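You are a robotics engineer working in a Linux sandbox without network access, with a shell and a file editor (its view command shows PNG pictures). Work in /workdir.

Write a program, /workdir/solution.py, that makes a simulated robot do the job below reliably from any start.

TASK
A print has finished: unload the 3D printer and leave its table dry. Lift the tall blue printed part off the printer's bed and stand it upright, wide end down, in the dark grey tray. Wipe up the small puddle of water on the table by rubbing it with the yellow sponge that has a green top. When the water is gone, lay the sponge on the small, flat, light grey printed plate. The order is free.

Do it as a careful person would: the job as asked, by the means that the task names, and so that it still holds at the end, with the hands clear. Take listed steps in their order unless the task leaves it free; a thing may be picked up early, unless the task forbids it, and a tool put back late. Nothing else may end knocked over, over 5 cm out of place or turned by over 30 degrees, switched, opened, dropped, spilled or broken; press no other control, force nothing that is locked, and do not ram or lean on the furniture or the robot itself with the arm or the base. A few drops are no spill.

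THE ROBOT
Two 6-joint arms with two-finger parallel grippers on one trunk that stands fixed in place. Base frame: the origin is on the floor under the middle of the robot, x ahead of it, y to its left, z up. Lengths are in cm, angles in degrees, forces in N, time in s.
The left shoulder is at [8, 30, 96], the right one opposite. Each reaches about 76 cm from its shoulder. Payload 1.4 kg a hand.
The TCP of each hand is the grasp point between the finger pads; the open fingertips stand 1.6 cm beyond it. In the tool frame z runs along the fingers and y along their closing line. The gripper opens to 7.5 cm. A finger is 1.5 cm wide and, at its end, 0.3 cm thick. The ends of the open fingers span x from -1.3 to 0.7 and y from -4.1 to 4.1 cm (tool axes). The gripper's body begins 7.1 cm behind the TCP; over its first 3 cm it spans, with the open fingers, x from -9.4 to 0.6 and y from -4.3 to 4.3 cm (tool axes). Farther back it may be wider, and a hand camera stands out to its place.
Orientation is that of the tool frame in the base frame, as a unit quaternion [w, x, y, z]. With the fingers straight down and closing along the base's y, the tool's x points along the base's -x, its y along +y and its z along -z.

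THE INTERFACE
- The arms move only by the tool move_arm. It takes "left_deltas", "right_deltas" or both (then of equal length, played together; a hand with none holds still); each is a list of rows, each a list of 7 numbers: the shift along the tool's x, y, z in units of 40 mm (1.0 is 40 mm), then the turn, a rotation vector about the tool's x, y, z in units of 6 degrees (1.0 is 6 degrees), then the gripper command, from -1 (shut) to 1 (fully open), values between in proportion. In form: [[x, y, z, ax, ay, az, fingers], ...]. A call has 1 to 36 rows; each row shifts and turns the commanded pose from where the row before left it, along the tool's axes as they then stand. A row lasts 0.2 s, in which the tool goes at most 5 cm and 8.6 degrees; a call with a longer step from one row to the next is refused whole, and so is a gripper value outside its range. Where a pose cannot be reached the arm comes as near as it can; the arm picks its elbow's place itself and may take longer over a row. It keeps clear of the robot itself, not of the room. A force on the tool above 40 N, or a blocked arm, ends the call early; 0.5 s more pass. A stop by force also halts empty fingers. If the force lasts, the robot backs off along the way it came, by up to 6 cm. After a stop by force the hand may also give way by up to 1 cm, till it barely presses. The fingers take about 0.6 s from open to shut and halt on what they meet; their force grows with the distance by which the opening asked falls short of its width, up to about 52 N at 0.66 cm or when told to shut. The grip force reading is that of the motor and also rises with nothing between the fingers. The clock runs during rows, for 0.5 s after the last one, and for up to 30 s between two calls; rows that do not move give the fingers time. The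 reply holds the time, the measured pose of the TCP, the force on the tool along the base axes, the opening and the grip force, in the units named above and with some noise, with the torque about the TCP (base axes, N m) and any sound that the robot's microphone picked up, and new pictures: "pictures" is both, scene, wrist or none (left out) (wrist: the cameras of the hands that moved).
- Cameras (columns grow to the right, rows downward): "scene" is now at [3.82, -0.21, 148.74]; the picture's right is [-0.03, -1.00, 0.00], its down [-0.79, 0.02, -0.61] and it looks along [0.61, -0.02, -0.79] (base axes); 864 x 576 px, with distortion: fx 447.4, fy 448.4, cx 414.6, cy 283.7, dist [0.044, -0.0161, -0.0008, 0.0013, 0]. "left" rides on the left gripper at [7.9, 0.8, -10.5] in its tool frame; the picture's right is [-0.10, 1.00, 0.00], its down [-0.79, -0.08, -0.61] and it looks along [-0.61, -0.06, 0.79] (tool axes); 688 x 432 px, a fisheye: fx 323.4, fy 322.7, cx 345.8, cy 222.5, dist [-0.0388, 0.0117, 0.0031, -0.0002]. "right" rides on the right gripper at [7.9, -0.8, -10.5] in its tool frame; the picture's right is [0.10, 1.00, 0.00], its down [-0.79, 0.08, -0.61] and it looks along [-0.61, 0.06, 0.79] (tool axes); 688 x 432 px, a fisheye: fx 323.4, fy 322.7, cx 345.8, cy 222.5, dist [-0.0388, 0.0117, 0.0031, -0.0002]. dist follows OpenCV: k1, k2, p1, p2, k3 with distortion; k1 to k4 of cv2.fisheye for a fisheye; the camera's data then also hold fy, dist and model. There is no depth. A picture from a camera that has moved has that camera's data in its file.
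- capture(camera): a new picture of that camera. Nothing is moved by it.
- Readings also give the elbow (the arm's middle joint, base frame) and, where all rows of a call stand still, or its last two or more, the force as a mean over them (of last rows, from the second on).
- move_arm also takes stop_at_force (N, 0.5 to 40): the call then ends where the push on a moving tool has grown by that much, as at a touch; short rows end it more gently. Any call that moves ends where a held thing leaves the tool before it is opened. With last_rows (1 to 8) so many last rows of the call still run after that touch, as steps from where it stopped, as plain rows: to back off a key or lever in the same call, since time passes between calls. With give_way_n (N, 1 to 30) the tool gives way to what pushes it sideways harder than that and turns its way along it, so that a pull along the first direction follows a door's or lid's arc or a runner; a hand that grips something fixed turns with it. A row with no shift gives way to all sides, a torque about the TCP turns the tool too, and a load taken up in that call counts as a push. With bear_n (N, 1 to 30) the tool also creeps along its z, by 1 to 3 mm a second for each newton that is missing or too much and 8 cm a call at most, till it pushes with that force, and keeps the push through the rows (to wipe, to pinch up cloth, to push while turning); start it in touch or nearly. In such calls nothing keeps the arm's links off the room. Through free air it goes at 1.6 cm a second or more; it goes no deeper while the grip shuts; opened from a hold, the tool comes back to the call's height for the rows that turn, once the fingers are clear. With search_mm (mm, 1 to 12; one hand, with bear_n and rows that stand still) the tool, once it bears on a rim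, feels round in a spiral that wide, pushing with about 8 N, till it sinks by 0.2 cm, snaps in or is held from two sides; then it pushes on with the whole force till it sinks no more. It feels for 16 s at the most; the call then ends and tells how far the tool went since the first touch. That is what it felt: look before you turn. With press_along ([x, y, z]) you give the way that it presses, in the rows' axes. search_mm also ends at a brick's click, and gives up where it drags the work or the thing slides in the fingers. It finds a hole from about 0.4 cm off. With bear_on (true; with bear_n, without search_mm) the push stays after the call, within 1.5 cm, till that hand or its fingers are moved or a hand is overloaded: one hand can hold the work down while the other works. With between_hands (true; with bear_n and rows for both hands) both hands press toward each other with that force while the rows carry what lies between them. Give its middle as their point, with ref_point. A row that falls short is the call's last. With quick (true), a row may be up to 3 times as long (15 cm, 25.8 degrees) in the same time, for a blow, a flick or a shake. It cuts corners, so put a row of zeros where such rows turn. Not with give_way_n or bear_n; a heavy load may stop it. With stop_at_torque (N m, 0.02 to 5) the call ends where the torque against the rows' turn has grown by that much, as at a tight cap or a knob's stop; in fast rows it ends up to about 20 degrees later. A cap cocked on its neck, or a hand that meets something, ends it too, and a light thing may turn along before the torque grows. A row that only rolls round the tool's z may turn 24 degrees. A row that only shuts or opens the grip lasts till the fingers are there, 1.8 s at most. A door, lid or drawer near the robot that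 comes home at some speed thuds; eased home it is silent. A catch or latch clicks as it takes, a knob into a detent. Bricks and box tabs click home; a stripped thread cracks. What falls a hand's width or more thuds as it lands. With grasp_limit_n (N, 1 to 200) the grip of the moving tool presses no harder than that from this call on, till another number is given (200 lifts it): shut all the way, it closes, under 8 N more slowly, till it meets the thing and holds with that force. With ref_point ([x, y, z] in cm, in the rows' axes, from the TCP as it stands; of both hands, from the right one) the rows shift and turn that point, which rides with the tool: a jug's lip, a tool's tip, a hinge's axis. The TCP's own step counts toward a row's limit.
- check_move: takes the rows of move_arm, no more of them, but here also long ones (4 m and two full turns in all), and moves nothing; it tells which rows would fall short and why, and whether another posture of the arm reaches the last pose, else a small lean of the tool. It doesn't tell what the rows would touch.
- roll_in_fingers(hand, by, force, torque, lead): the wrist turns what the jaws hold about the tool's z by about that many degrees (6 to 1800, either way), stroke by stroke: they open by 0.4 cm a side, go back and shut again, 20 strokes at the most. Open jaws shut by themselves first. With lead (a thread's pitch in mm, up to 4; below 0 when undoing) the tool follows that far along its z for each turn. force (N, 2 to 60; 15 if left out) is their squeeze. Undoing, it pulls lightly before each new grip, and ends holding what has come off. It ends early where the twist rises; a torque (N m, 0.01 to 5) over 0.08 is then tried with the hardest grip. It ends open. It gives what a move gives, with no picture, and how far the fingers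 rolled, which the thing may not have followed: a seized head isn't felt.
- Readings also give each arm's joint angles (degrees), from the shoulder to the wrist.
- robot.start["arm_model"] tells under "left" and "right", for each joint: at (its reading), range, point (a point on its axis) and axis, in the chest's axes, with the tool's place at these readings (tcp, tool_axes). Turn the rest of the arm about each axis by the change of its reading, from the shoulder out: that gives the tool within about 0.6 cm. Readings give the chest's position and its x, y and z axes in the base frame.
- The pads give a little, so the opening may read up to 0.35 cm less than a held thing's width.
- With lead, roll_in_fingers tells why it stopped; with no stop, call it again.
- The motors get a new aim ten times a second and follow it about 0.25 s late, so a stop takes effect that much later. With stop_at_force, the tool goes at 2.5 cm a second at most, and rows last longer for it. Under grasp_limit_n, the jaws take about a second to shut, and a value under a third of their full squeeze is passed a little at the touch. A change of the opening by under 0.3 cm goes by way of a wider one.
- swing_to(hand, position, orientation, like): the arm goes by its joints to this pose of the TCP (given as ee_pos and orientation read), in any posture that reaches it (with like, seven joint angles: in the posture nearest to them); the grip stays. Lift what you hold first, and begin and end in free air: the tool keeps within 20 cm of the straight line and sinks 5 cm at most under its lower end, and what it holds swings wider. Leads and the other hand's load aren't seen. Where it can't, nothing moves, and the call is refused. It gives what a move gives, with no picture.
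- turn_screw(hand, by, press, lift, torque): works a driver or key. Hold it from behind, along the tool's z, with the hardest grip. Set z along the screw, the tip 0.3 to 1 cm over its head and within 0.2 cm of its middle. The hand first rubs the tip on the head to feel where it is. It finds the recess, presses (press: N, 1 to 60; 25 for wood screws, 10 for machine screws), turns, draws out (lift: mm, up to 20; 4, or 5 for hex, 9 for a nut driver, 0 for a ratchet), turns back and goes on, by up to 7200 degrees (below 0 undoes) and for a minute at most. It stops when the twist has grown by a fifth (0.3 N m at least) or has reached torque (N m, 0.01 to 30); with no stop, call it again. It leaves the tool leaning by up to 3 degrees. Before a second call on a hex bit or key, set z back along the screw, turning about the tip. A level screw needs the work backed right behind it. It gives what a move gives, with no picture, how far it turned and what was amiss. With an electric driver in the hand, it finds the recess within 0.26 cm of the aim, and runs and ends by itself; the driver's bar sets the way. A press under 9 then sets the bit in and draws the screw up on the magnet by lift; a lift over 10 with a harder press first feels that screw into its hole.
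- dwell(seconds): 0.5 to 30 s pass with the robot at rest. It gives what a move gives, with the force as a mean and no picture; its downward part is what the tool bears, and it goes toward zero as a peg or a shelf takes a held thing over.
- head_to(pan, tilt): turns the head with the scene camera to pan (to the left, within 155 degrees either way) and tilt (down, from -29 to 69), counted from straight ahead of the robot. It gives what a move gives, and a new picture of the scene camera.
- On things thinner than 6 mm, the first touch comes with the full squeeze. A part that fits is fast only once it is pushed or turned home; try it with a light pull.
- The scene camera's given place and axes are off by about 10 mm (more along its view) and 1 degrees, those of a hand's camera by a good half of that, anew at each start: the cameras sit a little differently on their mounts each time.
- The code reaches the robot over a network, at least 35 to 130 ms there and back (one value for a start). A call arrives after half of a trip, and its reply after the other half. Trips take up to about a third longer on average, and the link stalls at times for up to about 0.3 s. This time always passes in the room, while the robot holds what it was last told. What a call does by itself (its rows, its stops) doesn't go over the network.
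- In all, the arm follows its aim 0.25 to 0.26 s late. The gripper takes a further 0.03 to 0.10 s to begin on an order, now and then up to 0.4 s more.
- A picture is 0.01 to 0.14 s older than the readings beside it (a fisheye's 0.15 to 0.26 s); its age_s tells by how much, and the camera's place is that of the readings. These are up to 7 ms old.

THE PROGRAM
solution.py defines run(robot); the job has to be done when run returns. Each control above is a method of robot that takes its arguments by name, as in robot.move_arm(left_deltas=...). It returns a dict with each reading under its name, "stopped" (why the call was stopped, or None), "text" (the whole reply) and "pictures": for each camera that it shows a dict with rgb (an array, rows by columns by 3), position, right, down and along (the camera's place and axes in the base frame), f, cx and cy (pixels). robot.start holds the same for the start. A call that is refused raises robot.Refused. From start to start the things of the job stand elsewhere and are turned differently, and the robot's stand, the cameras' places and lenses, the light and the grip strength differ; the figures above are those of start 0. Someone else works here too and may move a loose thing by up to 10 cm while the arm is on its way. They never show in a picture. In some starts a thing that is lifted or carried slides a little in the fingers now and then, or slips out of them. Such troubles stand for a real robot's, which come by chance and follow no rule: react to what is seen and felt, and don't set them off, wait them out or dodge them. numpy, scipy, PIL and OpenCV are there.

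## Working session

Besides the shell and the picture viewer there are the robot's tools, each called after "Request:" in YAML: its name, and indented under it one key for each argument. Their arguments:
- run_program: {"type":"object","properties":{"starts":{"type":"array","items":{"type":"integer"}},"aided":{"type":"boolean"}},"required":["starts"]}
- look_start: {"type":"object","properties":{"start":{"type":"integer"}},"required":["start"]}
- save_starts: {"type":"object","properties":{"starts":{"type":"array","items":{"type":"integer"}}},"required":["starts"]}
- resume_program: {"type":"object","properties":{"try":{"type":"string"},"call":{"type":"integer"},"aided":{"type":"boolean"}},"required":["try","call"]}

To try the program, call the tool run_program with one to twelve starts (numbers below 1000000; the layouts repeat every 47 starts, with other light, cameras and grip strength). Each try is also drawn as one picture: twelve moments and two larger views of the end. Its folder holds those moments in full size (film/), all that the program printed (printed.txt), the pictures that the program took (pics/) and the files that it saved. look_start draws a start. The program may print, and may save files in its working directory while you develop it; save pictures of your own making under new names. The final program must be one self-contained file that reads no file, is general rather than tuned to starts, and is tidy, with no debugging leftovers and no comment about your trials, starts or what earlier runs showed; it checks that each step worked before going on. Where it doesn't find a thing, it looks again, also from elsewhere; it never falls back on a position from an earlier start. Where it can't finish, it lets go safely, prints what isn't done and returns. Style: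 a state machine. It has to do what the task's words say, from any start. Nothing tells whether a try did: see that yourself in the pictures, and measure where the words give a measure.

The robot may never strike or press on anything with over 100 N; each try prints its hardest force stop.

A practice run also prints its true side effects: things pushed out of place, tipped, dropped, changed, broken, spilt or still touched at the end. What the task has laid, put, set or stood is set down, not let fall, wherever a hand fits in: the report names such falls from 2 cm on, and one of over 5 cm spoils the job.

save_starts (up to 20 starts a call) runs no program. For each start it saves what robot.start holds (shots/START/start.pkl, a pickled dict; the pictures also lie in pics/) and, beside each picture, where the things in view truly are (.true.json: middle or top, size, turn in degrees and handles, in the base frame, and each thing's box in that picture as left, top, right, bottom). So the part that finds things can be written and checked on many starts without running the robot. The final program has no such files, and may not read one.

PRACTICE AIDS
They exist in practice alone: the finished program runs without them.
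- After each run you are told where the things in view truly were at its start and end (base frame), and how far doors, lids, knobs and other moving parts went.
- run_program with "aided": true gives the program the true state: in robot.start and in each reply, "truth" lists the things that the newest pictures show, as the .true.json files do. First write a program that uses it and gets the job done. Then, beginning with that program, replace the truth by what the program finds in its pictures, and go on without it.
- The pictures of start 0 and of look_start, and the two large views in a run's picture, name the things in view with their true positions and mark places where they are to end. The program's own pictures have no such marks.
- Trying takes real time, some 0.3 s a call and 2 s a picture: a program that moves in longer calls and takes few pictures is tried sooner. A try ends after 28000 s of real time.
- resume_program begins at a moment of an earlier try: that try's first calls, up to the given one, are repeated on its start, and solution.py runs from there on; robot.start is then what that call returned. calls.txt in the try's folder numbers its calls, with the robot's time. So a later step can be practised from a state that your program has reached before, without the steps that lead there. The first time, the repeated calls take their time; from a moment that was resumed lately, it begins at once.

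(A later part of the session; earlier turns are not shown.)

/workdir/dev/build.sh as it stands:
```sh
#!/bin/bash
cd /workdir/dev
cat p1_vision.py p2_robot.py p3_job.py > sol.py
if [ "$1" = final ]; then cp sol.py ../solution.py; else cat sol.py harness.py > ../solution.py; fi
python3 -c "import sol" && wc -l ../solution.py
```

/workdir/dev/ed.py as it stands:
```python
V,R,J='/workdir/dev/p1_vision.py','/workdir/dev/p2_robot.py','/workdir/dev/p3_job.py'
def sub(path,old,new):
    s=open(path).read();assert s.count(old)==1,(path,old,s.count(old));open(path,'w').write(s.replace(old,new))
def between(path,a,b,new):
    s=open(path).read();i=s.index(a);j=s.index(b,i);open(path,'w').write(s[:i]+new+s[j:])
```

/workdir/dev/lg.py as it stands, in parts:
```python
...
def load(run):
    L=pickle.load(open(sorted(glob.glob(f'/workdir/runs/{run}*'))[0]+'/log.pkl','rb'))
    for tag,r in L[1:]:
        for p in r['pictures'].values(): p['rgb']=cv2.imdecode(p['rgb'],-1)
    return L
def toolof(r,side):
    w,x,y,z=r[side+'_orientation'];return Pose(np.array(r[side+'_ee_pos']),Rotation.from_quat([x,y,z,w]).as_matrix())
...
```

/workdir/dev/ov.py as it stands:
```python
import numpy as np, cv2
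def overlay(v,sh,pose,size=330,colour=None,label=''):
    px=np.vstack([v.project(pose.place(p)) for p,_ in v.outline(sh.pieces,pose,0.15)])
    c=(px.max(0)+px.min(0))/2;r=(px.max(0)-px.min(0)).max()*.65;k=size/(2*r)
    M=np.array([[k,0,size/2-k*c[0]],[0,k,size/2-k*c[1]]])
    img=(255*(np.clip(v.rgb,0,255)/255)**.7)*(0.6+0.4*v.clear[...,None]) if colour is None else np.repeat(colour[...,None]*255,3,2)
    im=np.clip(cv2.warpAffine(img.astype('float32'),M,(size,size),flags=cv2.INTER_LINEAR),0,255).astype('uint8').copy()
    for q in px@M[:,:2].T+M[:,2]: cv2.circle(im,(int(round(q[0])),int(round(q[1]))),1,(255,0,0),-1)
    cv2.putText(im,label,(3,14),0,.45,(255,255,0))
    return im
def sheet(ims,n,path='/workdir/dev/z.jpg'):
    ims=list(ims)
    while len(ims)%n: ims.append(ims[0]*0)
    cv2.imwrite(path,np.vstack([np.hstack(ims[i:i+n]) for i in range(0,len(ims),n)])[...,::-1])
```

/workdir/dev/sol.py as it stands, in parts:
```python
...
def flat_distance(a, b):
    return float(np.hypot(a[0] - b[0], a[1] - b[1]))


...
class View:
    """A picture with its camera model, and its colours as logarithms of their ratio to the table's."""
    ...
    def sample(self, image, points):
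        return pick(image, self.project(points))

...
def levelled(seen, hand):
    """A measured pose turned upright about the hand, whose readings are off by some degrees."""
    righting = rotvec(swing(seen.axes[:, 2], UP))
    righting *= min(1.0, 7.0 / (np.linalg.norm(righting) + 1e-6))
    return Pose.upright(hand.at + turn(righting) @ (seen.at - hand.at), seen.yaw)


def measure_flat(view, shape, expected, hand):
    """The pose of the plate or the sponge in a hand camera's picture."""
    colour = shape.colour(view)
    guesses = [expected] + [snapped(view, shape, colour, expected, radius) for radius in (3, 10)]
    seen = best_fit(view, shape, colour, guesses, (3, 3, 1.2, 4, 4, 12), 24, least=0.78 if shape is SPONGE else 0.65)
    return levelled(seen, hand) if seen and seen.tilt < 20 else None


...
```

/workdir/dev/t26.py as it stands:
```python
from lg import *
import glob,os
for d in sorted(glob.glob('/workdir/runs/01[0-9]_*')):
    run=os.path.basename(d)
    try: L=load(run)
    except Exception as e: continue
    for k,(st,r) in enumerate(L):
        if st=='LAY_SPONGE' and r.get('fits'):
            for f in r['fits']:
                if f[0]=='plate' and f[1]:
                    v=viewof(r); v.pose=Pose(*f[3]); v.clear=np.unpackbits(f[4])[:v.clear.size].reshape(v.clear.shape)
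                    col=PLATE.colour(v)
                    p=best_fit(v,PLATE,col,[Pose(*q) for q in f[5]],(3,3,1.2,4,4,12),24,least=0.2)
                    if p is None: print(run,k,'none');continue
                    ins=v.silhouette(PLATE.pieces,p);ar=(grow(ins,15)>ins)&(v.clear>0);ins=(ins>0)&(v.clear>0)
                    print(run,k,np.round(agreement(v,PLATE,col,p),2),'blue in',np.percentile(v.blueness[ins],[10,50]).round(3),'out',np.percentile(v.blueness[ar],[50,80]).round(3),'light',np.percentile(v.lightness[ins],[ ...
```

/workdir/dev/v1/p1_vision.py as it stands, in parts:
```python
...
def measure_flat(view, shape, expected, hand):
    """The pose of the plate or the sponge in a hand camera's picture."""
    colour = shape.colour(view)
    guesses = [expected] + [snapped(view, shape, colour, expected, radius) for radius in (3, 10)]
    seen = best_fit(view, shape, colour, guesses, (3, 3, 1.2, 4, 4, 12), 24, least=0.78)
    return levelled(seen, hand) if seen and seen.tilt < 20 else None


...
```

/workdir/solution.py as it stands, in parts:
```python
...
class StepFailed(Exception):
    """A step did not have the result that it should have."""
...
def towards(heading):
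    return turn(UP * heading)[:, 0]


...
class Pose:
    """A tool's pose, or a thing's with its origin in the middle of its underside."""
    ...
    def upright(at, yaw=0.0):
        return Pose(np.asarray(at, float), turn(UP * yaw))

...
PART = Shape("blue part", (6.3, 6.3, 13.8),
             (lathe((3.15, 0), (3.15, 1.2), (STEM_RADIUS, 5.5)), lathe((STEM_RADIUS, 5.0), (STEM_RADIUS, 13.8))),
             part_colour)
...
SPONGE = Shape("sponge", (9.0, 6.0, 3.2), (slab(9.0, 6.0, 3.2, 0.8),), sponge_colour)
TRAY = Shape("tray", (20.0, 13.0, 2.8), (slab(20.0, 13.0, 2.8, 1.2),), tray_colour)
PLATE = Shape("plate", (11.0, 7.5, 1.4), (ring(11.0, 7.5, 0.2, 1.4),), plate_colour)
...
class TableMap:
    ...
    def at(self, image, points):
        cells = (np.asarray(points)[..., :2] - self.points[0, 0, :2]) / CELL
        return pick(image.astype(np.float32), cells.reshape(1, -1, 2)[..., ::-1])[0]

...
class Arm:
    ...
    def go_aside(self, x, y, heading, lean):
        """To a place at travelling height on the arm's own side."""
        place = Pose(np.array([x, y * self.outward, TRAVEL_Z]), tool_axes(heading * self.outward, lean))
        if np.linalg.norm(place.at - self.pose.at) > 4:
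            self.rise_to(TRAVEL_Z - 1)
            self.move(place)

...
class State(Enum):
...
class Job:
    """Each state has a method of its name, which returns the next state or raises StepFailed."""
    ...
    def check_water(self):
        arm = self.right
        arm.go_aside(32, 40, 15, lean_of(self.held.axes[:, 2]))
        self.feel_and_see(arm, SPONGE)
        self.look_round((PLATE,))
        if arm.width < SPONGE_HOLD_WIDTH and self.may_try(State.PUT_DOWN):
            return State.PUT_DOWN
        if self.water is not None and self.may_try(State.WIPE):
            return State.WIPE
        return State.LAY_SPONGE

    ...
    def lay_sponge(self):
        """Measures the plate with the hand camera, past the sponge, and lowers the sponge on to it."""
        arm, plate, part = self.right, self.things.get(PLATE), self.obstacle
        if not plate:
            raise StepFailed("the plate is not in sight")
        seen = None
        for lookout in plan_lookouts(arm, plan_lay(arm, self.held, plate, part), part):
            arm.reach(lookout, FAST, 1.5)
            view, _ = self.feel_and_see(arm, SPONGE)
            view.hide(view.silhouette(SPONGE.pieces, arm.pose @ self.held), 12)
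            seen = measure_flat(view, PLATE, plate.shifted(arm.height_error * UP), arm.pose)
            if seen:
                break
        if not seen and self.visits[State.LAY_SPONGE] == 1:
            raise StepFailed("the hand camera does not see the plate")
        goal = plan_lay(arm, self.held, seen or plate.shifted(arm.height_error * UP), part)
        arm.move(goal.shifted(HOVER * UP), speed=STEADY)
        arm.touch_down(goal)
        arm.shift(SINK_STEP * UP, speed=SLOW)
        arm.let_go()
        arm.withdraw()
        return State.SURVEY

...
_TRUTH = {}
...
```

View /workdir/dev/z.jpg

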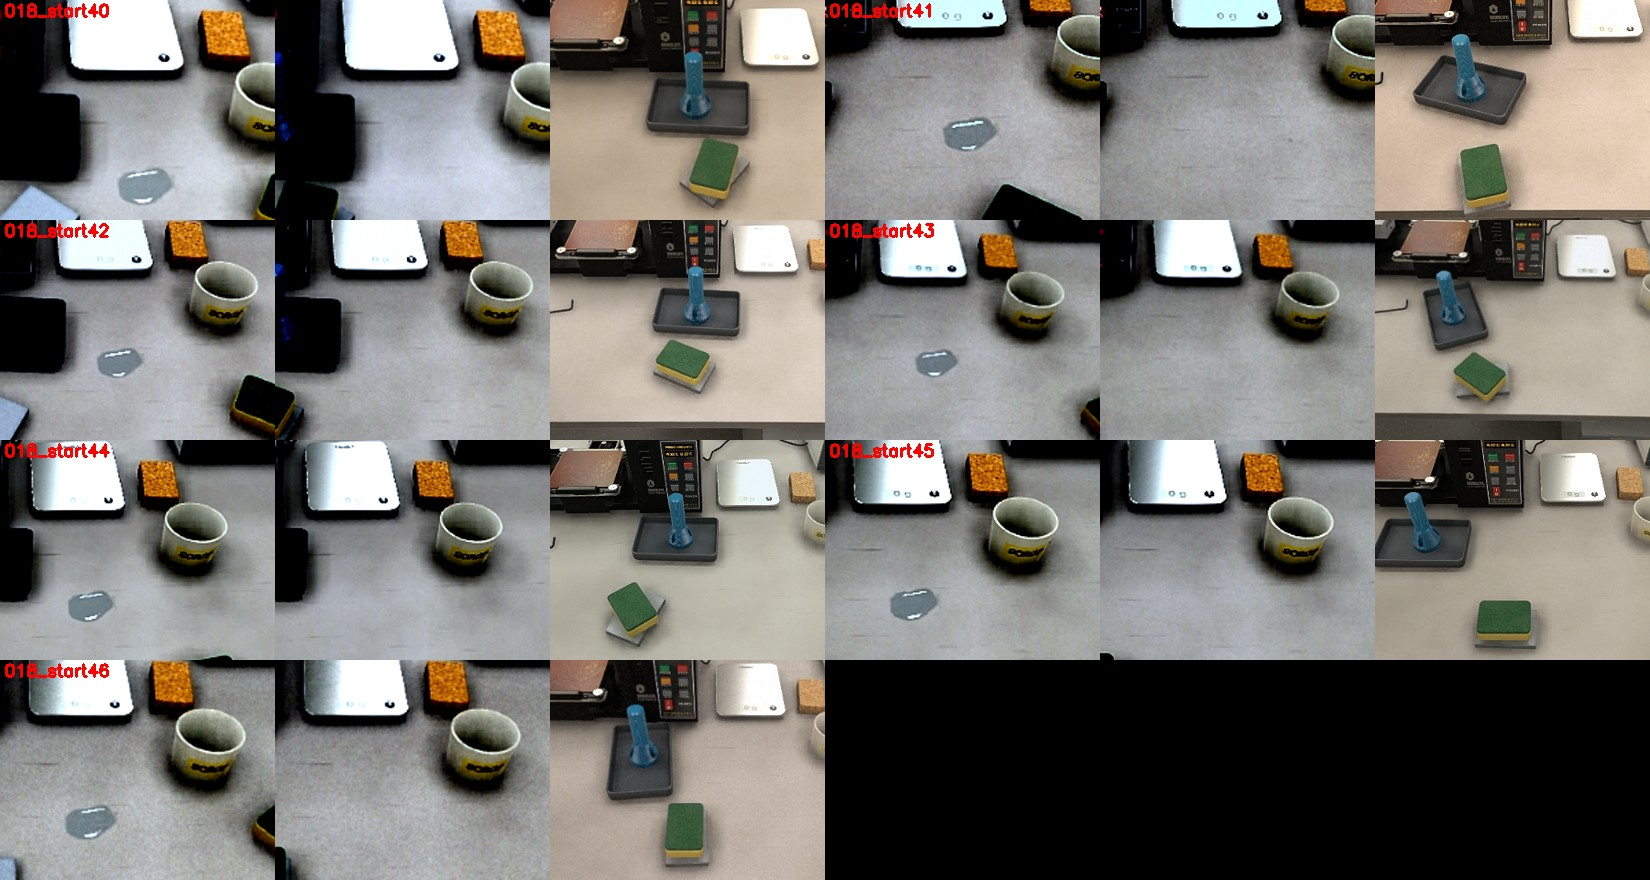

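```bash
cd /workdir/dev; cat > inject1.py <<'E'


# ======== fault injection (development only): beliefs are displaced as if things had been moved
_done = set()
_rng = None
def _displace(job, shape, dist, spin, way=None):
    global _rng
    if _rng is None: _rng = np.random.default_rng(int(abs(_TRUTH['sponge']['centre'][0] * 1000 + _TRUTH['sponge']['centre'][1] * 10)))
    p = job.things[shape]
    for _ in range(200):
        d = towards(_rng.uniform(0, 360) if way is None else way * _rng.choice([-1, 1])) * dist
        q = p.at + d
        if shape is PART or (33 < q[0] < 62 and -42 < q[1] < 26 and job.table.at(job.table.room, [q])[0] > 3): break
    job.things[shape] = Pose.upright(q, p.yaw + _rng.uniform(-spin, spin))
    print(f'INJECT {shape.name} by {d}')
def _before(name, f):
    g = getattr(Job, name)
    def h(self):
        if name not in _done:
            _done.add(name); f(self)
        return g(self)
    setattr(Job, name, h)
_before('approach_part', lambda j: (_displace(j, PART, 5, 0, 90), _displace(j, TRAY, 10, 25)))
_before('grasp_sponge', lambda j: _displace(j, SPONGE, 10, 30))
_before('lay_sponge', lambda j: _displace(j, PLATE, 10, 30))
E
./build.sh; cat inject1.py >> ../solution.py
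```

```text
1480 ../solution.py
```

Request:
run_program:
  starts: [47,48,49,50,52]
  aided: true

```text
start 47: the program ran to its end; ended at 224 s after 148 calls; force stops 0; side effects: none; picture: runs/019_start47/film.png
truly, at the start (base frame, cm): blue printed part middle [76.0, 33.9, 105.8], turned -90.0 degrees; finished parts tray middle [57.8, 9.9, 91.4], turned 7.0 degrees; sponge middle [41.1, -19.2, 91.6]; grey printed plate middle [36.7, -6.5, 90.7], turned 63.0 degrees; hex key middle [60.0, 44.0, 90.2], turned -78.0 degrees; bed cleaner spray trigger middle [60.5, -56.7, 108.0], turned to -0.0 degrees (shut 0.0, open 20.0); bed cleaner spray middle [62.0, -54.0, 101.2], turned 60.0 degrees; pliers middle [42.2, 69.9, 90.8], turned -90.0 degrees; heat key middle [70.4, 9.3, 103.0], slid to -0.0 (shut 0.0, open 0.3); print key middle [70.4, 9.3, 106.1], slid to -0.0 (shut 0.0, open 0.3)
truly, at the end (base frame, cm): blue printed part middle [58.1, 9.6, 97.3], turned -151.0 degrees; finished parts tray middle [57.8, 9.9, 91.4], turned 7.0 degrees; sponge middle [37.6, -5.9, 93.0]; grey printed plate middle [37.2, -6.1, 90.7], turned 62.0 degrees; pliers middle [42.2, 69.9, 90.8], turned -90.0 degrees; bed cleaner spray trigger middle [60.5, -56.7, 108.0], turned to -0.0 degrees (shut 0.0, open 20.0); bed cleaner spray middle [62.0, -54.0, 101.2], turned 60.0 degrees; hex key middle [60.0, 44.0, 90.2], turned -78.0 degrees; printed gear middle [60.0, 70.0, 90.8], turned -90.0 degrees
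truly, parts that move: bed cleaner spray trigger turns from 0 (shut) to 20 (open) degrees: -0 at the start, -0 to -0 on the way, -0 at the end; heat key slides from 0 (shut) to 3 (open) mm: -0 at the start, -0 to -0 on the way, -0 at the end; print key slides from 0 (shut) to 3 (open) mm: -0 at the start, -0 to -0 on the way, -0 at the end; bed key slides from 0 (shut) to 3 (open) mm: -0 at the start, -0 to -0 on the way, -0 at the end; printer power switch turns from -14 (shut) to 14 (open) degrees: 14 at the start, 14 to 14 on the way, 14 at the end; print bed slides from 0 (shut) to 170 (open) mm: 170 at the start, 170 to 170 on the way, 170 at the end; stop key slides from 0 (shut) to 3 (open) mm: -0 at the start, -0 to -0 on the way, -0 at the end; feed key slides from 0 (shut) to 3 (open) mm: -0 at the start, -0 to -0 on the way, -0 at the end
blue p [ 0.3 -0.3  5.9] 0; sponge [ 0.4 -0.3  2.3] ; PREPARE SURVEY 
INJECT blue part by [ 0. -5.  0.]
 
INJECT tray by [-9.43 -3.33  0.  ]
 APPROACH_PART GRASP_PART LIFT_PART SET_PART SURVEY 
INJECT sponge by [3.59 9.33 0.  ]
 GRASP_SPONGE CHECK_WATER WIPE CHECK_WATER 
INJECT plate by [6.13 7.9  0.  ]
 LAY_SPONGE SURVEY GRASP_SPONGE CHECK_WATER LAY_SPONGE SURVEY 
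The job is done.

start 48: the program ran to its end; ended at 186 s after 122 calls; force stops 0; side effects: none; picture: runs/019_start48/film.png
truly, at the start (base frame, cm): blue printed part middle [81.0, 28.9, 105.8], turned -90.0 degrees; finished parts tray middle [62.5, 18.6, 91.4], turned 62.0 degrees; sponge middle [47.6, -24.7, 91.6]; grey printed plate middle [40.7, -4.8, 90.7], turned 125.0 degrees; hex key middle [65.0, 39.0, 90.2], turned -78.0 degrees; scrap tub middle [68.0, -32.0, 93.5], turned -90.0 degrees; pliers middle [47.2, 64.9, 90.8], turned -90.0 degrees
truly, at the end (base frame, cm): blue printed part middle [63.2, 18.8, 97.3], turned -103.0 degrees; finished parts tray middle [62.5, 18.6, 91.4], turned 62.0 degrees; sponge middle [42.7, -7.0, 93.0]; grey printed plate middle [40.7, -4.8, 90.7], turned 125.0 degrees; pliers middle [47.2, 64.9, 90.8], turned -90.0 degrees; bed cleaner spray trigger middle [65.5, -61.7, 108.0], turned to -0.0 degrees (shut 0.0, open 20.0)
truly, parts that move: bed cleaner spray trigger turns from 0 (shut) to 20 (open) degrees: -0 at the start, -0 to -0 on the way, -0 at the end; print bed slides from 0 (shut) to 170 (open) mm: 170 at the start, 170 to 170 on the way, 170 at the end; head cable chain slides from 0 (shut) to 55 (open) mm: 0 at the start, 0 to 0 on the way, 0 at the end; printer gantry slides from 0 (shut) to 168 (open) mm: 0 at the start, 0 to 0.1 on the way, 0.1 at the end; print key slides from 0 (shut) to 3 (open) mm: -0 at the start, -0 to -0 on the way, -0 at the end; heat key slides from 0 (shut) to 3 (open) mm: -0 at the start, -0 to -0 on the way, -0 at the end; bed key slides from 0 (shut) to 3 (open) mm: -0 at the start, -0 to -0 on the way, -0 at the end; bed cable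 chain slides from 0 (shut) to 85 (open) mm: 85 at the start, 85 to 85 on the way, 85 at the end
blue p [ 0.5 -0.5  5.9] 0; sponge [-2.9 -0.4  2.3] ; PREPARE SURVEY 
INJECT blue part by [0. 5. 0.]
 
INJECT tray by [9.96 0.94 0.  ]
 APPROACH_PART GRASP_PART LIFT_PART SET_PART SURVEY 
INJECT sponge by [-0.96  9.95  0.  ]
 GRASP_SPONGE CHECK_WATER WIPE CHECK_WATER 
INJECT plate by [ 7.44 -6.69  0.  ]
 LAY_SPONGE SURVEY 
The job is done.

start 49: the program ran to its end; ended at 186 s after 108 calls; force stops 0; side effects: none; picture: runs/019_start49/film.png
truly, at the start (base frame, cm): blue printed part middle [76.0, 33.9, 105.8], turned -90.0 degrees; finished parts tray middle [57.6, 20.9, 91.4], turned 133.0 degrees; sponge middle [36.5, -21.7, 91.6]; grey printed plate middle [36.8, 16.3, 90.7], turned 99.0 degrees; hex key middle [60.0, 44.0, 90.2], turned -78.0 degrees; bed cleaner spray trigger middle [60.5, -56.7, 108.0], turned to -0.0 degrees (shut 0.0, open 20.0); bed cleaner spray middle [62.0, -54.0, 101.2], turned 60.0 degrees; pliers middle [42.2, 69.9, 90.8], turned -90.0 degrees; scrap tub middle [63.0, -27.0, 93.5], turned -90.0 degrees; heat key middle [70.4, 9.3, 103.0], slid to -0.0 (shut 0.0, open 0.3); print key middle [70.4, 9.3, 106.1], slid to -0.0 (shut 0.0, open 0.3); bed key middle [70.4, 9.3, 99.9], slid to -0.0 (shut 0.0, open 0.3)
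truly, at the end (base frame, cm): blue printed part middle [57.3, 22.8, 97.3], turned -131.0 degrees; finished parts tray middle [57.6, 20.9, 91.4], turned 132.0 degrees; sponge middle [36.4, 16.8, 93.0]; grey printed plate middle [36.8, 16.3, 90.7], turned 99.0 degrees; pliers middle [42.2, 69.9, 90.8], turned -90.0 degrees; bed cleaner spray trigger middle [60.5, -56.7, 108.0], turned to -0.0 degrees (shut 0.0, open 20.0); bed cleaner spray middle [62.0, -54.0, 101.2], turned 60.0 degrees; hex key middle [60.0, 44.0, 90.2], turned -78.0 degrees; printed gear middle [60.0, 70.0, 90.8], turned -90.0 degrees; printed test cube middle [63.5, 61.0, 91.0], turned 21.0 degrees
truly, parts that move: bed cleaner spray trigger turns from 0 (shut) to 20 (open) degrees: -0 at the start, -0 to -0 on the way, -0 at the end; heat key slides from 0 (shut) to 3 (open) mm: -0 at the start, -0 to -0 on the way, -0 at the end; print key slides from 0 (shut) to 3 (open) mm: -0 at the start, -0 to -0 on the way, -0 at the end; bed key slides from 0 (shut) to 3 (open) mm: -0 at the start, -0 to -0 on the way, -0 at the end; printer power switch turns from -14 (shut) to 14 (open) degrees: 14 at the start, 14 to 14 on the way, 14 at the end; print bed slides from 0 (shut) to 170 (open) mm: 170 at the start, 170 to 170 on the way, 170 at the end; head cable chain slides from 0 (shut) to 55 (open) mm: 0 at the start, 0 to 0 on the way, 0 at the end; printer gantry slides from 0 (shut) to 168 (open) mm: 0 at the start, 0 to 0.1 on the way, 0.1 at the end
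blue p [ 1.6 -1.   5.9] 0; sponge [0.6 0.3 2.3] ; PREPARE SURVEY 
INJECT blue part by [0. 5. 0.]
 
INJECT tray by [-9.45  3.27  0.  ]
 APPROACH_PART GRASP_PART LIFT_PART SET_PART SURVEY 
INJECT sponge by [ 7.4  -6.73  0.  ]
 GRASP_SPONGE CHECK_WATER WIPE CHECK_WATER 
INJECT plate by [-1.16 -9.93  0.  ]
 LAY_SPONGE SURVEY 
Not done: the sponge does not lie on the plate.

start 50: the program ran to its end; ended at 215 s after 126 calls; force stops 0; side effects: none; picture: runs/019_start50/film.png
truly, at the start (base frame, cm): blue printed part middle [81.0, 23.9, 105.8], turned -90.0 degrees; finished parts tray middle [65.2, 1.6, 91.4], turned 103.0 degrees; sponge middle [56.8, -45.2, 91.6]; grey printed plate middle [51.0, -5.2, 90.7], turned -86.0 degrees; hex key middle [65.0, 34.0, 90.2], turned -78.0 degrees; pliers middle [47.2, 59.9, 90.8], turned -90.0 degrees; scrap tub middle [68.0, -37.0, 93.5], turned -90.0 degrees; printed test cube middle [68.5, 51.0, 91.0], turned 21.0 degrees
truly, at the end (base frame, cm): blue printed part middle [67.0, -0.6, 97.3], turned -137.0 degrees; finished parts tray middle [65.2, 1.6, 91.4], turned 103.0 degrees; sponge middle [50.9, -5.5, 93.0]; grey printed plate middle [51.0, -5.2, 90.7], turned -86.0 degrees; pliers middle [47.2, 59.9, 90.8], turned -90.0 degrees
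truly, parts that move: print bed slides from 0 (shut) to 170 (open) mm: 170 at the start, 170 to 170 on the way, 170 at the end; head cable chain slides from 0 (shut) to 55 (open) mm: 0 at the start, 0 to 0 on the way, 0 at the end; printer gantry slides from 0 (shut) to 168 (open) mm: 0 at the start, 0 to 0.1 on the way, 0.1 at the end; print key slides from 0 (shut) to 3 (open) mm: -0 at the start, -0 to -0 on the way, -0 at the end; bed cable chain slides from 0 (shut) to 85 (open) mm: 85 at the start, 85 to 85 on the way, 85 at the end; heat key slides from 0 (shut) to 3 (open) mm: -0 at the start, -0 to -0 on the way, -0 at the end; bed key slides from 0 (shut) to 3 (open) mm: -0 at the start, -0 to -0 on the way, -0 at the end; printer power switch turns from -14 (shut) to 14 (open) degrees: 14 at the start, 14 to 14 on the way, 14 at the end
blue p [-2.5 -1.3  5.9] 0; sponge [ 0.3 -0.1  2.3] ; PREPARE SURVEY 
INJECT blue part by [0. 5. 0.]
 
INJECT tray by [-2.83  9.59  0.  ]
 APPROACH_PART GRASP_PART LIFT_PART SET_PART SURVEY 
INJECT sponge by [-0.99  9.95  0.  ]
 GRASP_SPONGE CHECK_WATER WIPE CHECK_WATER 
INJECT plate by [2.59 9.66 0.  ]
 LAY_SPONGE SURVEY 
Not done: the sponge does not lie on the plate.

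start 52: the program ran to its end; ended at 188 s after 113 calls; force stops 0; side effects: none; picture: runs/019_start52/film.png
truly, at the start (base frame, cm): blue printed part middle [76.0, 33.9, 105.8], turned -90.0 degrees; finished parts tray middle [58.6, 26.1, 91.4], turned -108.0 degrees; sponge middle [48.4, -37.6, 91.6]; grey printed plate middle [40.4, 3.0, 90.7], turned -174.0 degrees; hex key middle [60.0, 44.0, 90.2], turned -78.0 degrees; bed cleaner spray trigger middle [60.5, -56.7, 108.0], turned to -0.0 degrees (shut 0.0, open 20.0); bed cleaner spray middle [62.0, -54.0, 101.2], turned 60.0 degrees; pliers middle [42.2, 69.9, 90.8], turned -90.0 degrees; heat key middle [70.4, 9.3, 103.0], slid to -0.0 (shut 0.0, open 0.3)
truly, at the end (base frame, cm): blue printed part middle [58.9, 26.0, 97.3], turned -110.0 degrees; finished parts tray middle [58.6, 26.1, 91.4], turned -108.0 degrees; sponge middle [40.1, 3.3, 93.0]; grey printed plate middle [40.4, 3.0, 90.7], turned -174.0 degrees; pliers middle [42.2, 69.9, 90.8], turned -90.0 degrees; bed cleaner spray trigger middle [60.5, -56.7, 108.0], turned to -0.0 degrees (shut 0.0, open 20.0); bed cleaner spray middle [62.0, -54.0, 101.2], turned 60.0 degrees; hex key middle [60.0, 44.0, 90.2], turned -78.0 degrees; printed gear middle [60.0, 70.0, 90.8], turned -90.0 degrees
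truly, parts that move: bed cleaner spray trigger turns from 0 (shut) to 20 (open) degrees: -0 at the start, -0 to -0 on the way, -0 at the end; heat key slides from 0 (shut) to 3 (open) mm: -0 at the start, -0 to -0 on the way, -0 at the end; print key slides from 0 (shut) to 3 (open) mm: -0 at the start, -0 to -0 on the way, -0 at the end; bed key slides from 0 (shut) to 3 (open) mm: -0 at the start, -0 to -0 on the way, -0 at the end; printer power switch turns from -14 (shut) to 14 (open) degrees: 14 at the start, 14 to 14 on the way, 14 at the end; print bed slides from 0 (shut) to 170 (open) mm: 170 at the start, 170 to 170 on the way, 170 at the end; head cable chain slides from 0 (shut) to 55 (open) mm: 0 at the start, 0 to 0 on the way, 0 at the end; printer gantry slides from 0 (shut) to 168 (open) mm: 0 at the start, 0 to 0.1 on the way, 0.1 at the end
blue p [0.  0.3 5.9] 0; sponge [ 0.3 -0.3  2.3] ; PREPARE SURVEY 
INJECT blue part by [0. 5. 0.]
 
INJECT tray by [8.89 4.58 0.  ]
 APPROACH_PART GRASP_PART LIFT_PART SET_PART SURVEY 
INJECT sponge by [4.23 9.06 0.  ]
 GRASP_SPONGE CHECK_WATER WIPE CHECK_WATER 
INJECT plate by [-2.26  9.74  0.  ]
 LAY_SPONGE SURVEY 
Not done: the sponge does not lie on the plate.
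```

```bash
cd /workdir; for s in 47 48; do awk '/INJECT plate/{f=1} f' runs/019_start$s/trace.txt | grep -v "n=1 d=0.6\|fit blue\|fit tray" | cut -c1-170 | head -24; echo; done; for s in 49 50 52; do awk '/INJECT plate/{f=1} f' runs/019_start$s/trace.txt | grep "fit plate" | cut -c1-170; echo; done
```

```text
INJECT plate by [6.13 7.9  0.  ]
== LAY_SPONGE
  #89 t=144.2 r n=11 d=33.4 at=[ 44.19  -7.65 100.6 ] hd=38 lean=32.1 w=3.77 F=[-7.6, -4.1, -3.9]  
  #90 t=144.9 r n=1 d=0.0 at=[ 44.19  -7.64 100.61] hd=38 lean=32.1 w=3.77 F=[-4.4, -2.5, -2.8] PIC 
    fit sponge hand: mid [44.44 -7.5  99.35] yaw 38 tilt [ 0.5 -0. ] agr 0.89/0.61 truth [44.6, -7.3, 99.7]  
    fit plate hand: mid [37.87 -3.27 90.32] yaw 63 tilt [ 1.8 -1.3] agr 0.73/0.99 truth [36.7, -6.5, 90.7] 63.0 0
  #91 t=147.1 r n=7 d=7.7 at=[37.2  -4.44 99.73] hd=63 lean=31.2 w=3.77 F=[0.0, -0.7, -2.5]  
    touch_down to [37.1  -4.51 93.9 ]
  #92 t=147.9 r n=1 d=0.2 at=[37.   -4.44 99.78] hd=63 lean=31.5 w=3.77 F=[0.8, 0.4, -0.4]  
  #93 t=149.2 r n=4 d=3.0 at=[36.97 -4.44 96.99] hd=63 lean=31.6 w=3.77 F=[3.5, 3.2, 1.8]  
    touch -0.19 above expected, height_error 0.11
  #103 t=157.7 r n=4 d=0.0 at=[37.37 -4.07 93.74] hd=63 lean=33.9 w=4.88 F=[-1.6, -0.4, 0.8]  
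  #104 t=159.2 r n=4 d=0.0 at=[37.28 -4.13 93.71] hd=63 lean=33.6 w=7.51 F=[-1.6, -1.4, 1.3]  
  #105 t=160.6 r n=4 d=7.0 at=[35.14 -7.65 98.19] hd=63 lean=31.4 w=7.51 F=[0.7, 2.2, -2.2]  
    held at [ 1.27 -0.05  2.58] lean 31.7
== SURVEY
  #106 t=161.7 r n=3 d=3.8 at=[ 35.17  -7.8  102.23] hd=63 lean=31.8 w=7.51 F=[-1.4, 0.0, -1.7]  
  #107 t=165.9 r n=18 d=41.3 at=[ 21.14 -55.8  103.23] hd=-59 lean=19.8 w=7.51 F=[-2.0, 2.3, -1.9]  
  #108 t=166.9 head_to {'pan': 0, 'tilt': 47}
    fit sponge head: mid [37.61 -3.22 91.6 ] yaw 57 tilt [-0.  0.] agr 0.86/1.00 truth [37.5, -3.6, 93.0]  
    fit plate head: NONE of 2 truth [36.9, -6.3, 90.7] 62.0 0
    fit plate head: NONE of 12 truth [36.9, -6.3, 90.7] 62.0 0
    water None ['the sponge does not lie on the plate'] headcorr [ 0.03 -0.43 -0.02] [0.55 0.03 0.08]
== GRASP_SPONGE

INJECT plate by [ 7.44 -6.69  0.  ]
== LAY_SPONGE
  #104 t=165.2 r n=8 d=24.2 at=[ 38.28 -16.49 100.82] hd=-38 lean=33.5 w=3.67 F=[-4.0, -5.8, -4.9]  
  #105 t=165.9 r n=1 d=0.0 at=[ 38.27 -16.5  100.84] hd=-38 lean=33.5 w=3.67 F=[-3.2, -3.2, -2.8] PIC 
    fit sponge hand: mid [ 38.21 -16.34  99.17] yaw -38 tilt [0.8 0.6] agr 0.90/0.72 truth [38.2, -16.5, 99.3]  
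    fit plate hand: mid [42.88 -7.85 90.26] yaw 128 tilt [-1.7  0.6] agr 0.74/0.86 truth [40.7, -4.8, 90.7] 125.0 0
  #106 t=167.9 r n=6 d=10.2 at=[ 42.45  -7.45 100.74] hd=-34 lean=34.3 w=3.67 F=[-6.1, -7.1, -3.7]  
    touch_down to [42.39 -7.21 94.56]
  #107 t=168.7 r n=1 d=0.3 at=[ 42.45  -7.19 100.5 ] hd=-35 lean=34.4 w=3.67 F=[-3.6, -4.7, -3.0]  
  #108 t=170.0 r n=4 d=3.0 at=[42.62 -7.09 97.24] hd=-35 lean=34.4 w=3.67 F=[2.6, 2.8, 1.9]  
    touch -0.43 above expected, height_error 0.16
  #117 t=177.6 r n=4 d=0.0 at=[43.09 -6.88 94.27] hd=-35 lean=35.6 w=4.81 F=[-0.1, -0.5, 1.9]  
  #118 t=179.1 r n=4 d=0.0 at=[43.08 -6.88 94.26] hd=-35 lean=35.6 w=7.5 F=[0.7, 0.3, 0.8]  
  #119 t=180.5 r n=4 d=7.0 at=[39.45 -4.93 98.87] hd=-35 lean=34.4 w=7.5 F=[-0.1, -0.6, -3.3]  
    held at [1.95 0.08 2.63] lean 34.5
== SURVEY
  #120 t=181.4 r n=2 d=3.1 at=[ 39.11  -4.94 102.8 ] hd=-35 lean=34.6 w=7.5 F=[-0.5, -1.0, -1.6]  
  #121 t=185.4 r n=17 d=53.7 at=[ 20.97 -55.88 103.26] hd=-60 lean=20.7 w=7.5 F=[-0.1, 2.3, -0.6]  
  #122 t=186.4 head_to {'pan': 0, 'tilt': 47}
    fit sponge head: mid [43.16 -7.28 91.6 ] yaw 146 tilt [-0. -0.] agr 0.78/1.00 truth [42.7, -7.0, 93.0]  
    fit plate head: mid [40.26 -5.22 90.7 ] yaw 124 tilt [-0.  0.] agr 0.78/0.42 truth [40.7, -4.8, 90.7] 125.0 0
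    water None [] headcorr [ 0.29 -0.22  0.11] [0.3  0.41 0.11]
The job is done.

    fit plate hand: mid [37.03 18.07 90.65] yaw 100 tilt [ 0.9 -1.5] agr 0.93/1.00 truth [36.8, 16.3, 90.7] 99.0 0
    fit plate head: NONE of 2 truth [36.8, 16.3, 90.7] 99.0 0
    fit plate head: NONE of 12 truth [36.8, 16.3, 90.7] 99.0 0
    fit plate head: NONE of 2 truth [36.8, 16.3, 90.7] 99.0 0
    fit plate head: NONE of 12 truth [36.8, 16.3, 90.7] 99.0 0
    fit plate head: NONE of 0 truth [36.8, 16.3, 90.7] 99.0 0
    fit plate head: NONE of 0 truth [36.8, 16.3, 90.7] 99.0 0
    fit plate head: NONE of 2 truth [36.8, 16.3, 90.7] 99.0 0
    fit plate head: NONE of 12 truth [36.8, 16.3, 90.7] 99.0 0

    fit plate hand: mid [50.9  -4.61 90.84] yaw 94 tilt [0.7 2. ] agr 0.94/0.77 truth [51.0, -5.2, 90.7] -86.0 0
    fit plate head: NONE of 2 truth [51.0, -5.2, 90.7] -86.0 0
    fit plate head: NONE of 12 truth [51.0, -5.2, 90.7] -86.0 0
    fit plate head: NONE of 2 truth [51.0, -5.2, 90.7] -86.0 0
    fit plate head: NONE of 12 truth [51.0, -5.2, 90.7] -86.0 0
    fit plate head: NONE of 2 truth [51.0, -5.2, 90.7] -86.0 0
    fit plate head: NONE of 12 truth [51.0, -5.2, 90.7] -86.0 0
    fit plate head: NONE of 2 truth [51.0, -5.2, 90.7] -86.0 0
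    fit plate head: NONE of 12 truth [51.0, -5.2, 90.7] -86.0 0

    fit plate hand: mid [40.75  3.28 90.08] yaw 5 tilt [ 0.7 -0.9] agr 0.94/0.41 truth [40.4, 3.0, 90.7] -174.0 0
    fit plate head: NONE of 2 truth [40.4, 3.0, 90.7] -174.0 0
    fit plate head: NONE of 12 truth [40.4, 3.0, 90.7] -174.0 0
    fit plate head: NONE of 2 truth [40.4, 3.0, 90.7] -174.0 0
    fit plate head: NONE of 12 truth [40.4, 3.0, 90.7] -174.0 0
    fit plate head: NONE of 0 truth [40.4, 3.0, 90.7] -174.0 0
    fit plate head: NONE of 0 truth [40.4, 3.0, 90.7] -174.0 0
    fit plate head: NONE of 2 truth [40.4, 3.0, 90.7] -174.0 0
    fit plate head: NONE of 12 truth [40.4, 3.0, 90.7] -174.0 0
```

```bash
cd /workdir/dev; python3 lg.py .45 019_start47:LAY_SPONGE 019_start48:LAY_SPONGE 019_start49:LAY_SPONGE 019_start50:LAY_SPONGE 019_start52:LAY_SPONGE
```

```text
(no output)
```

View /workdir/dev/z.jpg

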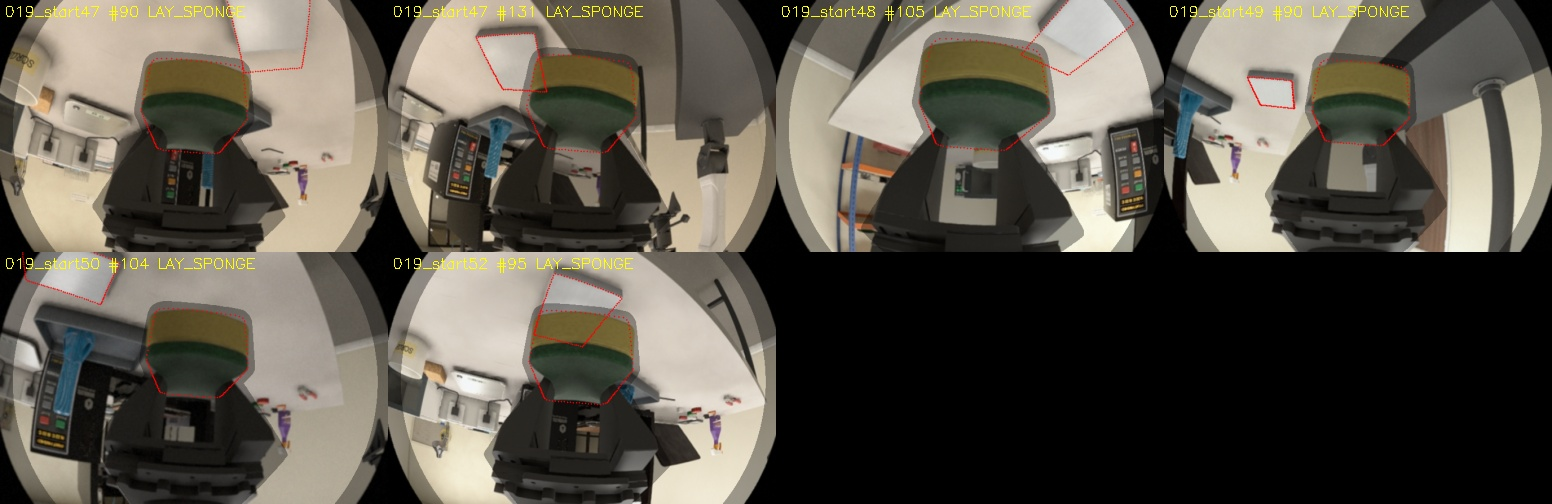

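```bash
cd /workdir/dev; python3 - <<'E'
from ed import *
sub(V,"least=0.78 if shape is SPONGE else 0.65)","least=0.78)")
E
./build.sh; python3 t26.py | awk '{print $3}' | tr -d '[' | sort | tr '\n' ' '; echo; cat > t27.py <<'E'
from lg import *
import os
out=[]
for d in sorted(glob.glob('/workdir/runs/01[5-8]_*')):
    run=os.path.basename(d);L=load(run)
    for k,(st,r) in enumerate(L):
        if st=='LAY_SPONGE':
            for f in r.get('fits',[]):
                if f[0]=='plate' and f[1] and f[2] is not None:
                    out.append(flat_distance(levelled(Pose(*f[2]),toolof(r,'right')).at,f[5][0][0]))
print(np.sort(out))
for run in ('018_start40','018_start41','018_start44','018_start46','017_start4'):
    L=load(run);r=[r for st,r in L if st=='SURVEY' and r.get('pictures')][0];v=View(r['pictures']['scene'])
    for y in (-44,-20,20):
        xs=np.arange(15,45,.25);l=v.sample(v.lightness,np.array([[[x,y,90.] for x in xs]]))[0]
        print(run,y,'front edge',xs[np.argmax(l>-0.35)],end='; ')
    ys=np.arange(-80,-30,.25);l=v.sample(v.lightness,np.array([[[42,y,90.] for y in ys]]))[0];print('right edge',ys[np.argmax(l>-0.35)])
E
python3 t27.py
```

```text
1480 ../solution.py
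0.73 0.74 0.81 0.83 0.87 0.89 0.91 0.92 0.92 0.93 0.93 0.93 0.93 0.93 0.94 0.94 0.94 0.94 0.94 0.94 0.94 0.94 0.94 0.94 0.94 0.94 0.94 0.94 0.94 0.94 0.95 0.95 0.95 0.95 0.95 0.95 0.95 0.95 0.95 0.95 0.95 0.95 0.96 0.96 0.96 0.96 0.96 0.96 0.96 0.96 0.96 0.96 0.97 0.97 0.97 
[0.2  0.28 0.41 0.69 0.8  0.81 0.89 0.9  0.91 0.93 0.94 0.97 0.97 1.01 1.02 1.06 1.23 1.33 1.51 1.54 1.96 2.26 2.47]
018_start40 -44 front edge 15.0; 018_start40 -20 front edge 15.0; 018_start40 20 front edge 15.0; right edge -80.0
018_start41 -44 front edge 36.5; 018_start41 -20 front edge 23.75; 018_start41 20 front edge 36.0; right edge -80.0
018_start44 -44 front edge 30.0; 018_start44 -20 front edge 23.0; 018_start44 20 front edge 29.25; right edge -64.75
018_start46 -44 front edge 31.0; 018_start46 -20 front edge 31.0; 018_start46 20 front edge 31.5; right edge -80.0
017_start4 -44 front edge 34.75; 017_start4 -20 front edge 35.25; 017_start4 20 front edge 35.75; right edge -80.0
```

```bash
cd /workdir/dev; python3 - <<'E'
from ed import *
sub(J,"arm.go_aside(32, 40, 15,","arm.go_aside(43, 42, 15,")
sub(J,'''        if not seen and self.visits[State.LAY_SPONGE] == 1:
            raise StepFailed("the hand camera does not see the plate")
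''','''        if not (seen and flat_distance(seen.at, plate.at) < 3.2) and self.visits[State.LAY_SPONGE] < 3:
            raise StepFailed("the hand camera does not show the plate where the head has seen it")
''')
E
cat > inject2.py <<'E'


# ======== fault injection (development only): the part is put down on the table; the plate belief is displaced
_done = set()
_sp = Job.set_part
def _set_part(self):
    if 'put' not in _done:
        _done.add('put'); print('INJECT put down'); return State.PUT_DOWN
    return _sp(self)
Job.set_part = _set_part
E
./build.sh; (cat inject2.py; sed -n '/^_rng = None/,/setattr(Job, name, h)/p' inject1.py; tail -1 inject1.py) >> ../solution.py; tail -30 ../solution.py
```

```text
1480 ../solution.py
        print(' '.join(l[3:] if l.startswith('==') else '\n' + l + '\n' for l in lines if l and not l.startswith(' ')).replace('PREPARE SURVEY APPROACH_PART GRASP_PART LIFT_PART SET_PART SURVEY', 'part-ok').replace('GRASP_SPONGE CHECK_WATER WIPE CHECK_WATER LAY_SPONGE SURVEY', 'sponge-ok'))


# ======== fault injection (development only): the part is put down on the table; the plate belief is displaced
_done = set()
_sp = Job.set_part
def _set_part(self):
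    if 'put' not in _done:
        _done.add('put'); print('INJECT put down'); return State.PUT_DOWN
    return _sp(self)
Job.set_part = _set_part
_rng = None
def _displace(job, shape, dist, spin, way=None):
    global _rng
    if _rng is None: _rng = np.random.default_rng(int(abs(_TRUTH['sponge']['centre'][0] * 1000 + _TRUTH['sponge']['centre'][1] * 10)))
    p = job.things[shape]
    for _ in range(200):
        d = towards(_rng.uniform(0, 360) if way is None else way * _rng.choice([-1, 1])) * dist
        q = p.at + d
        if shape is PART or (33 < q[0] < 62 and -42 < q[1] < 26 and job.table.at(job.table.room, [q])[0] > 3): break
    job.things[shape] = Pose.upright(q, p.yaw + _rng.uniform(-spin, spin))
    print(f'INJECT {shape.name} by {d}')
def _before(name, f):
    g = getattr(Job, name)
    def h(self):
        if name not in _done:
            _done.add(name); f(self)
        return g(self)
    setattr(Job, name, h)
_before('lay_sponge', lambda j: _displace(j, PLATE, 10, 30))
```

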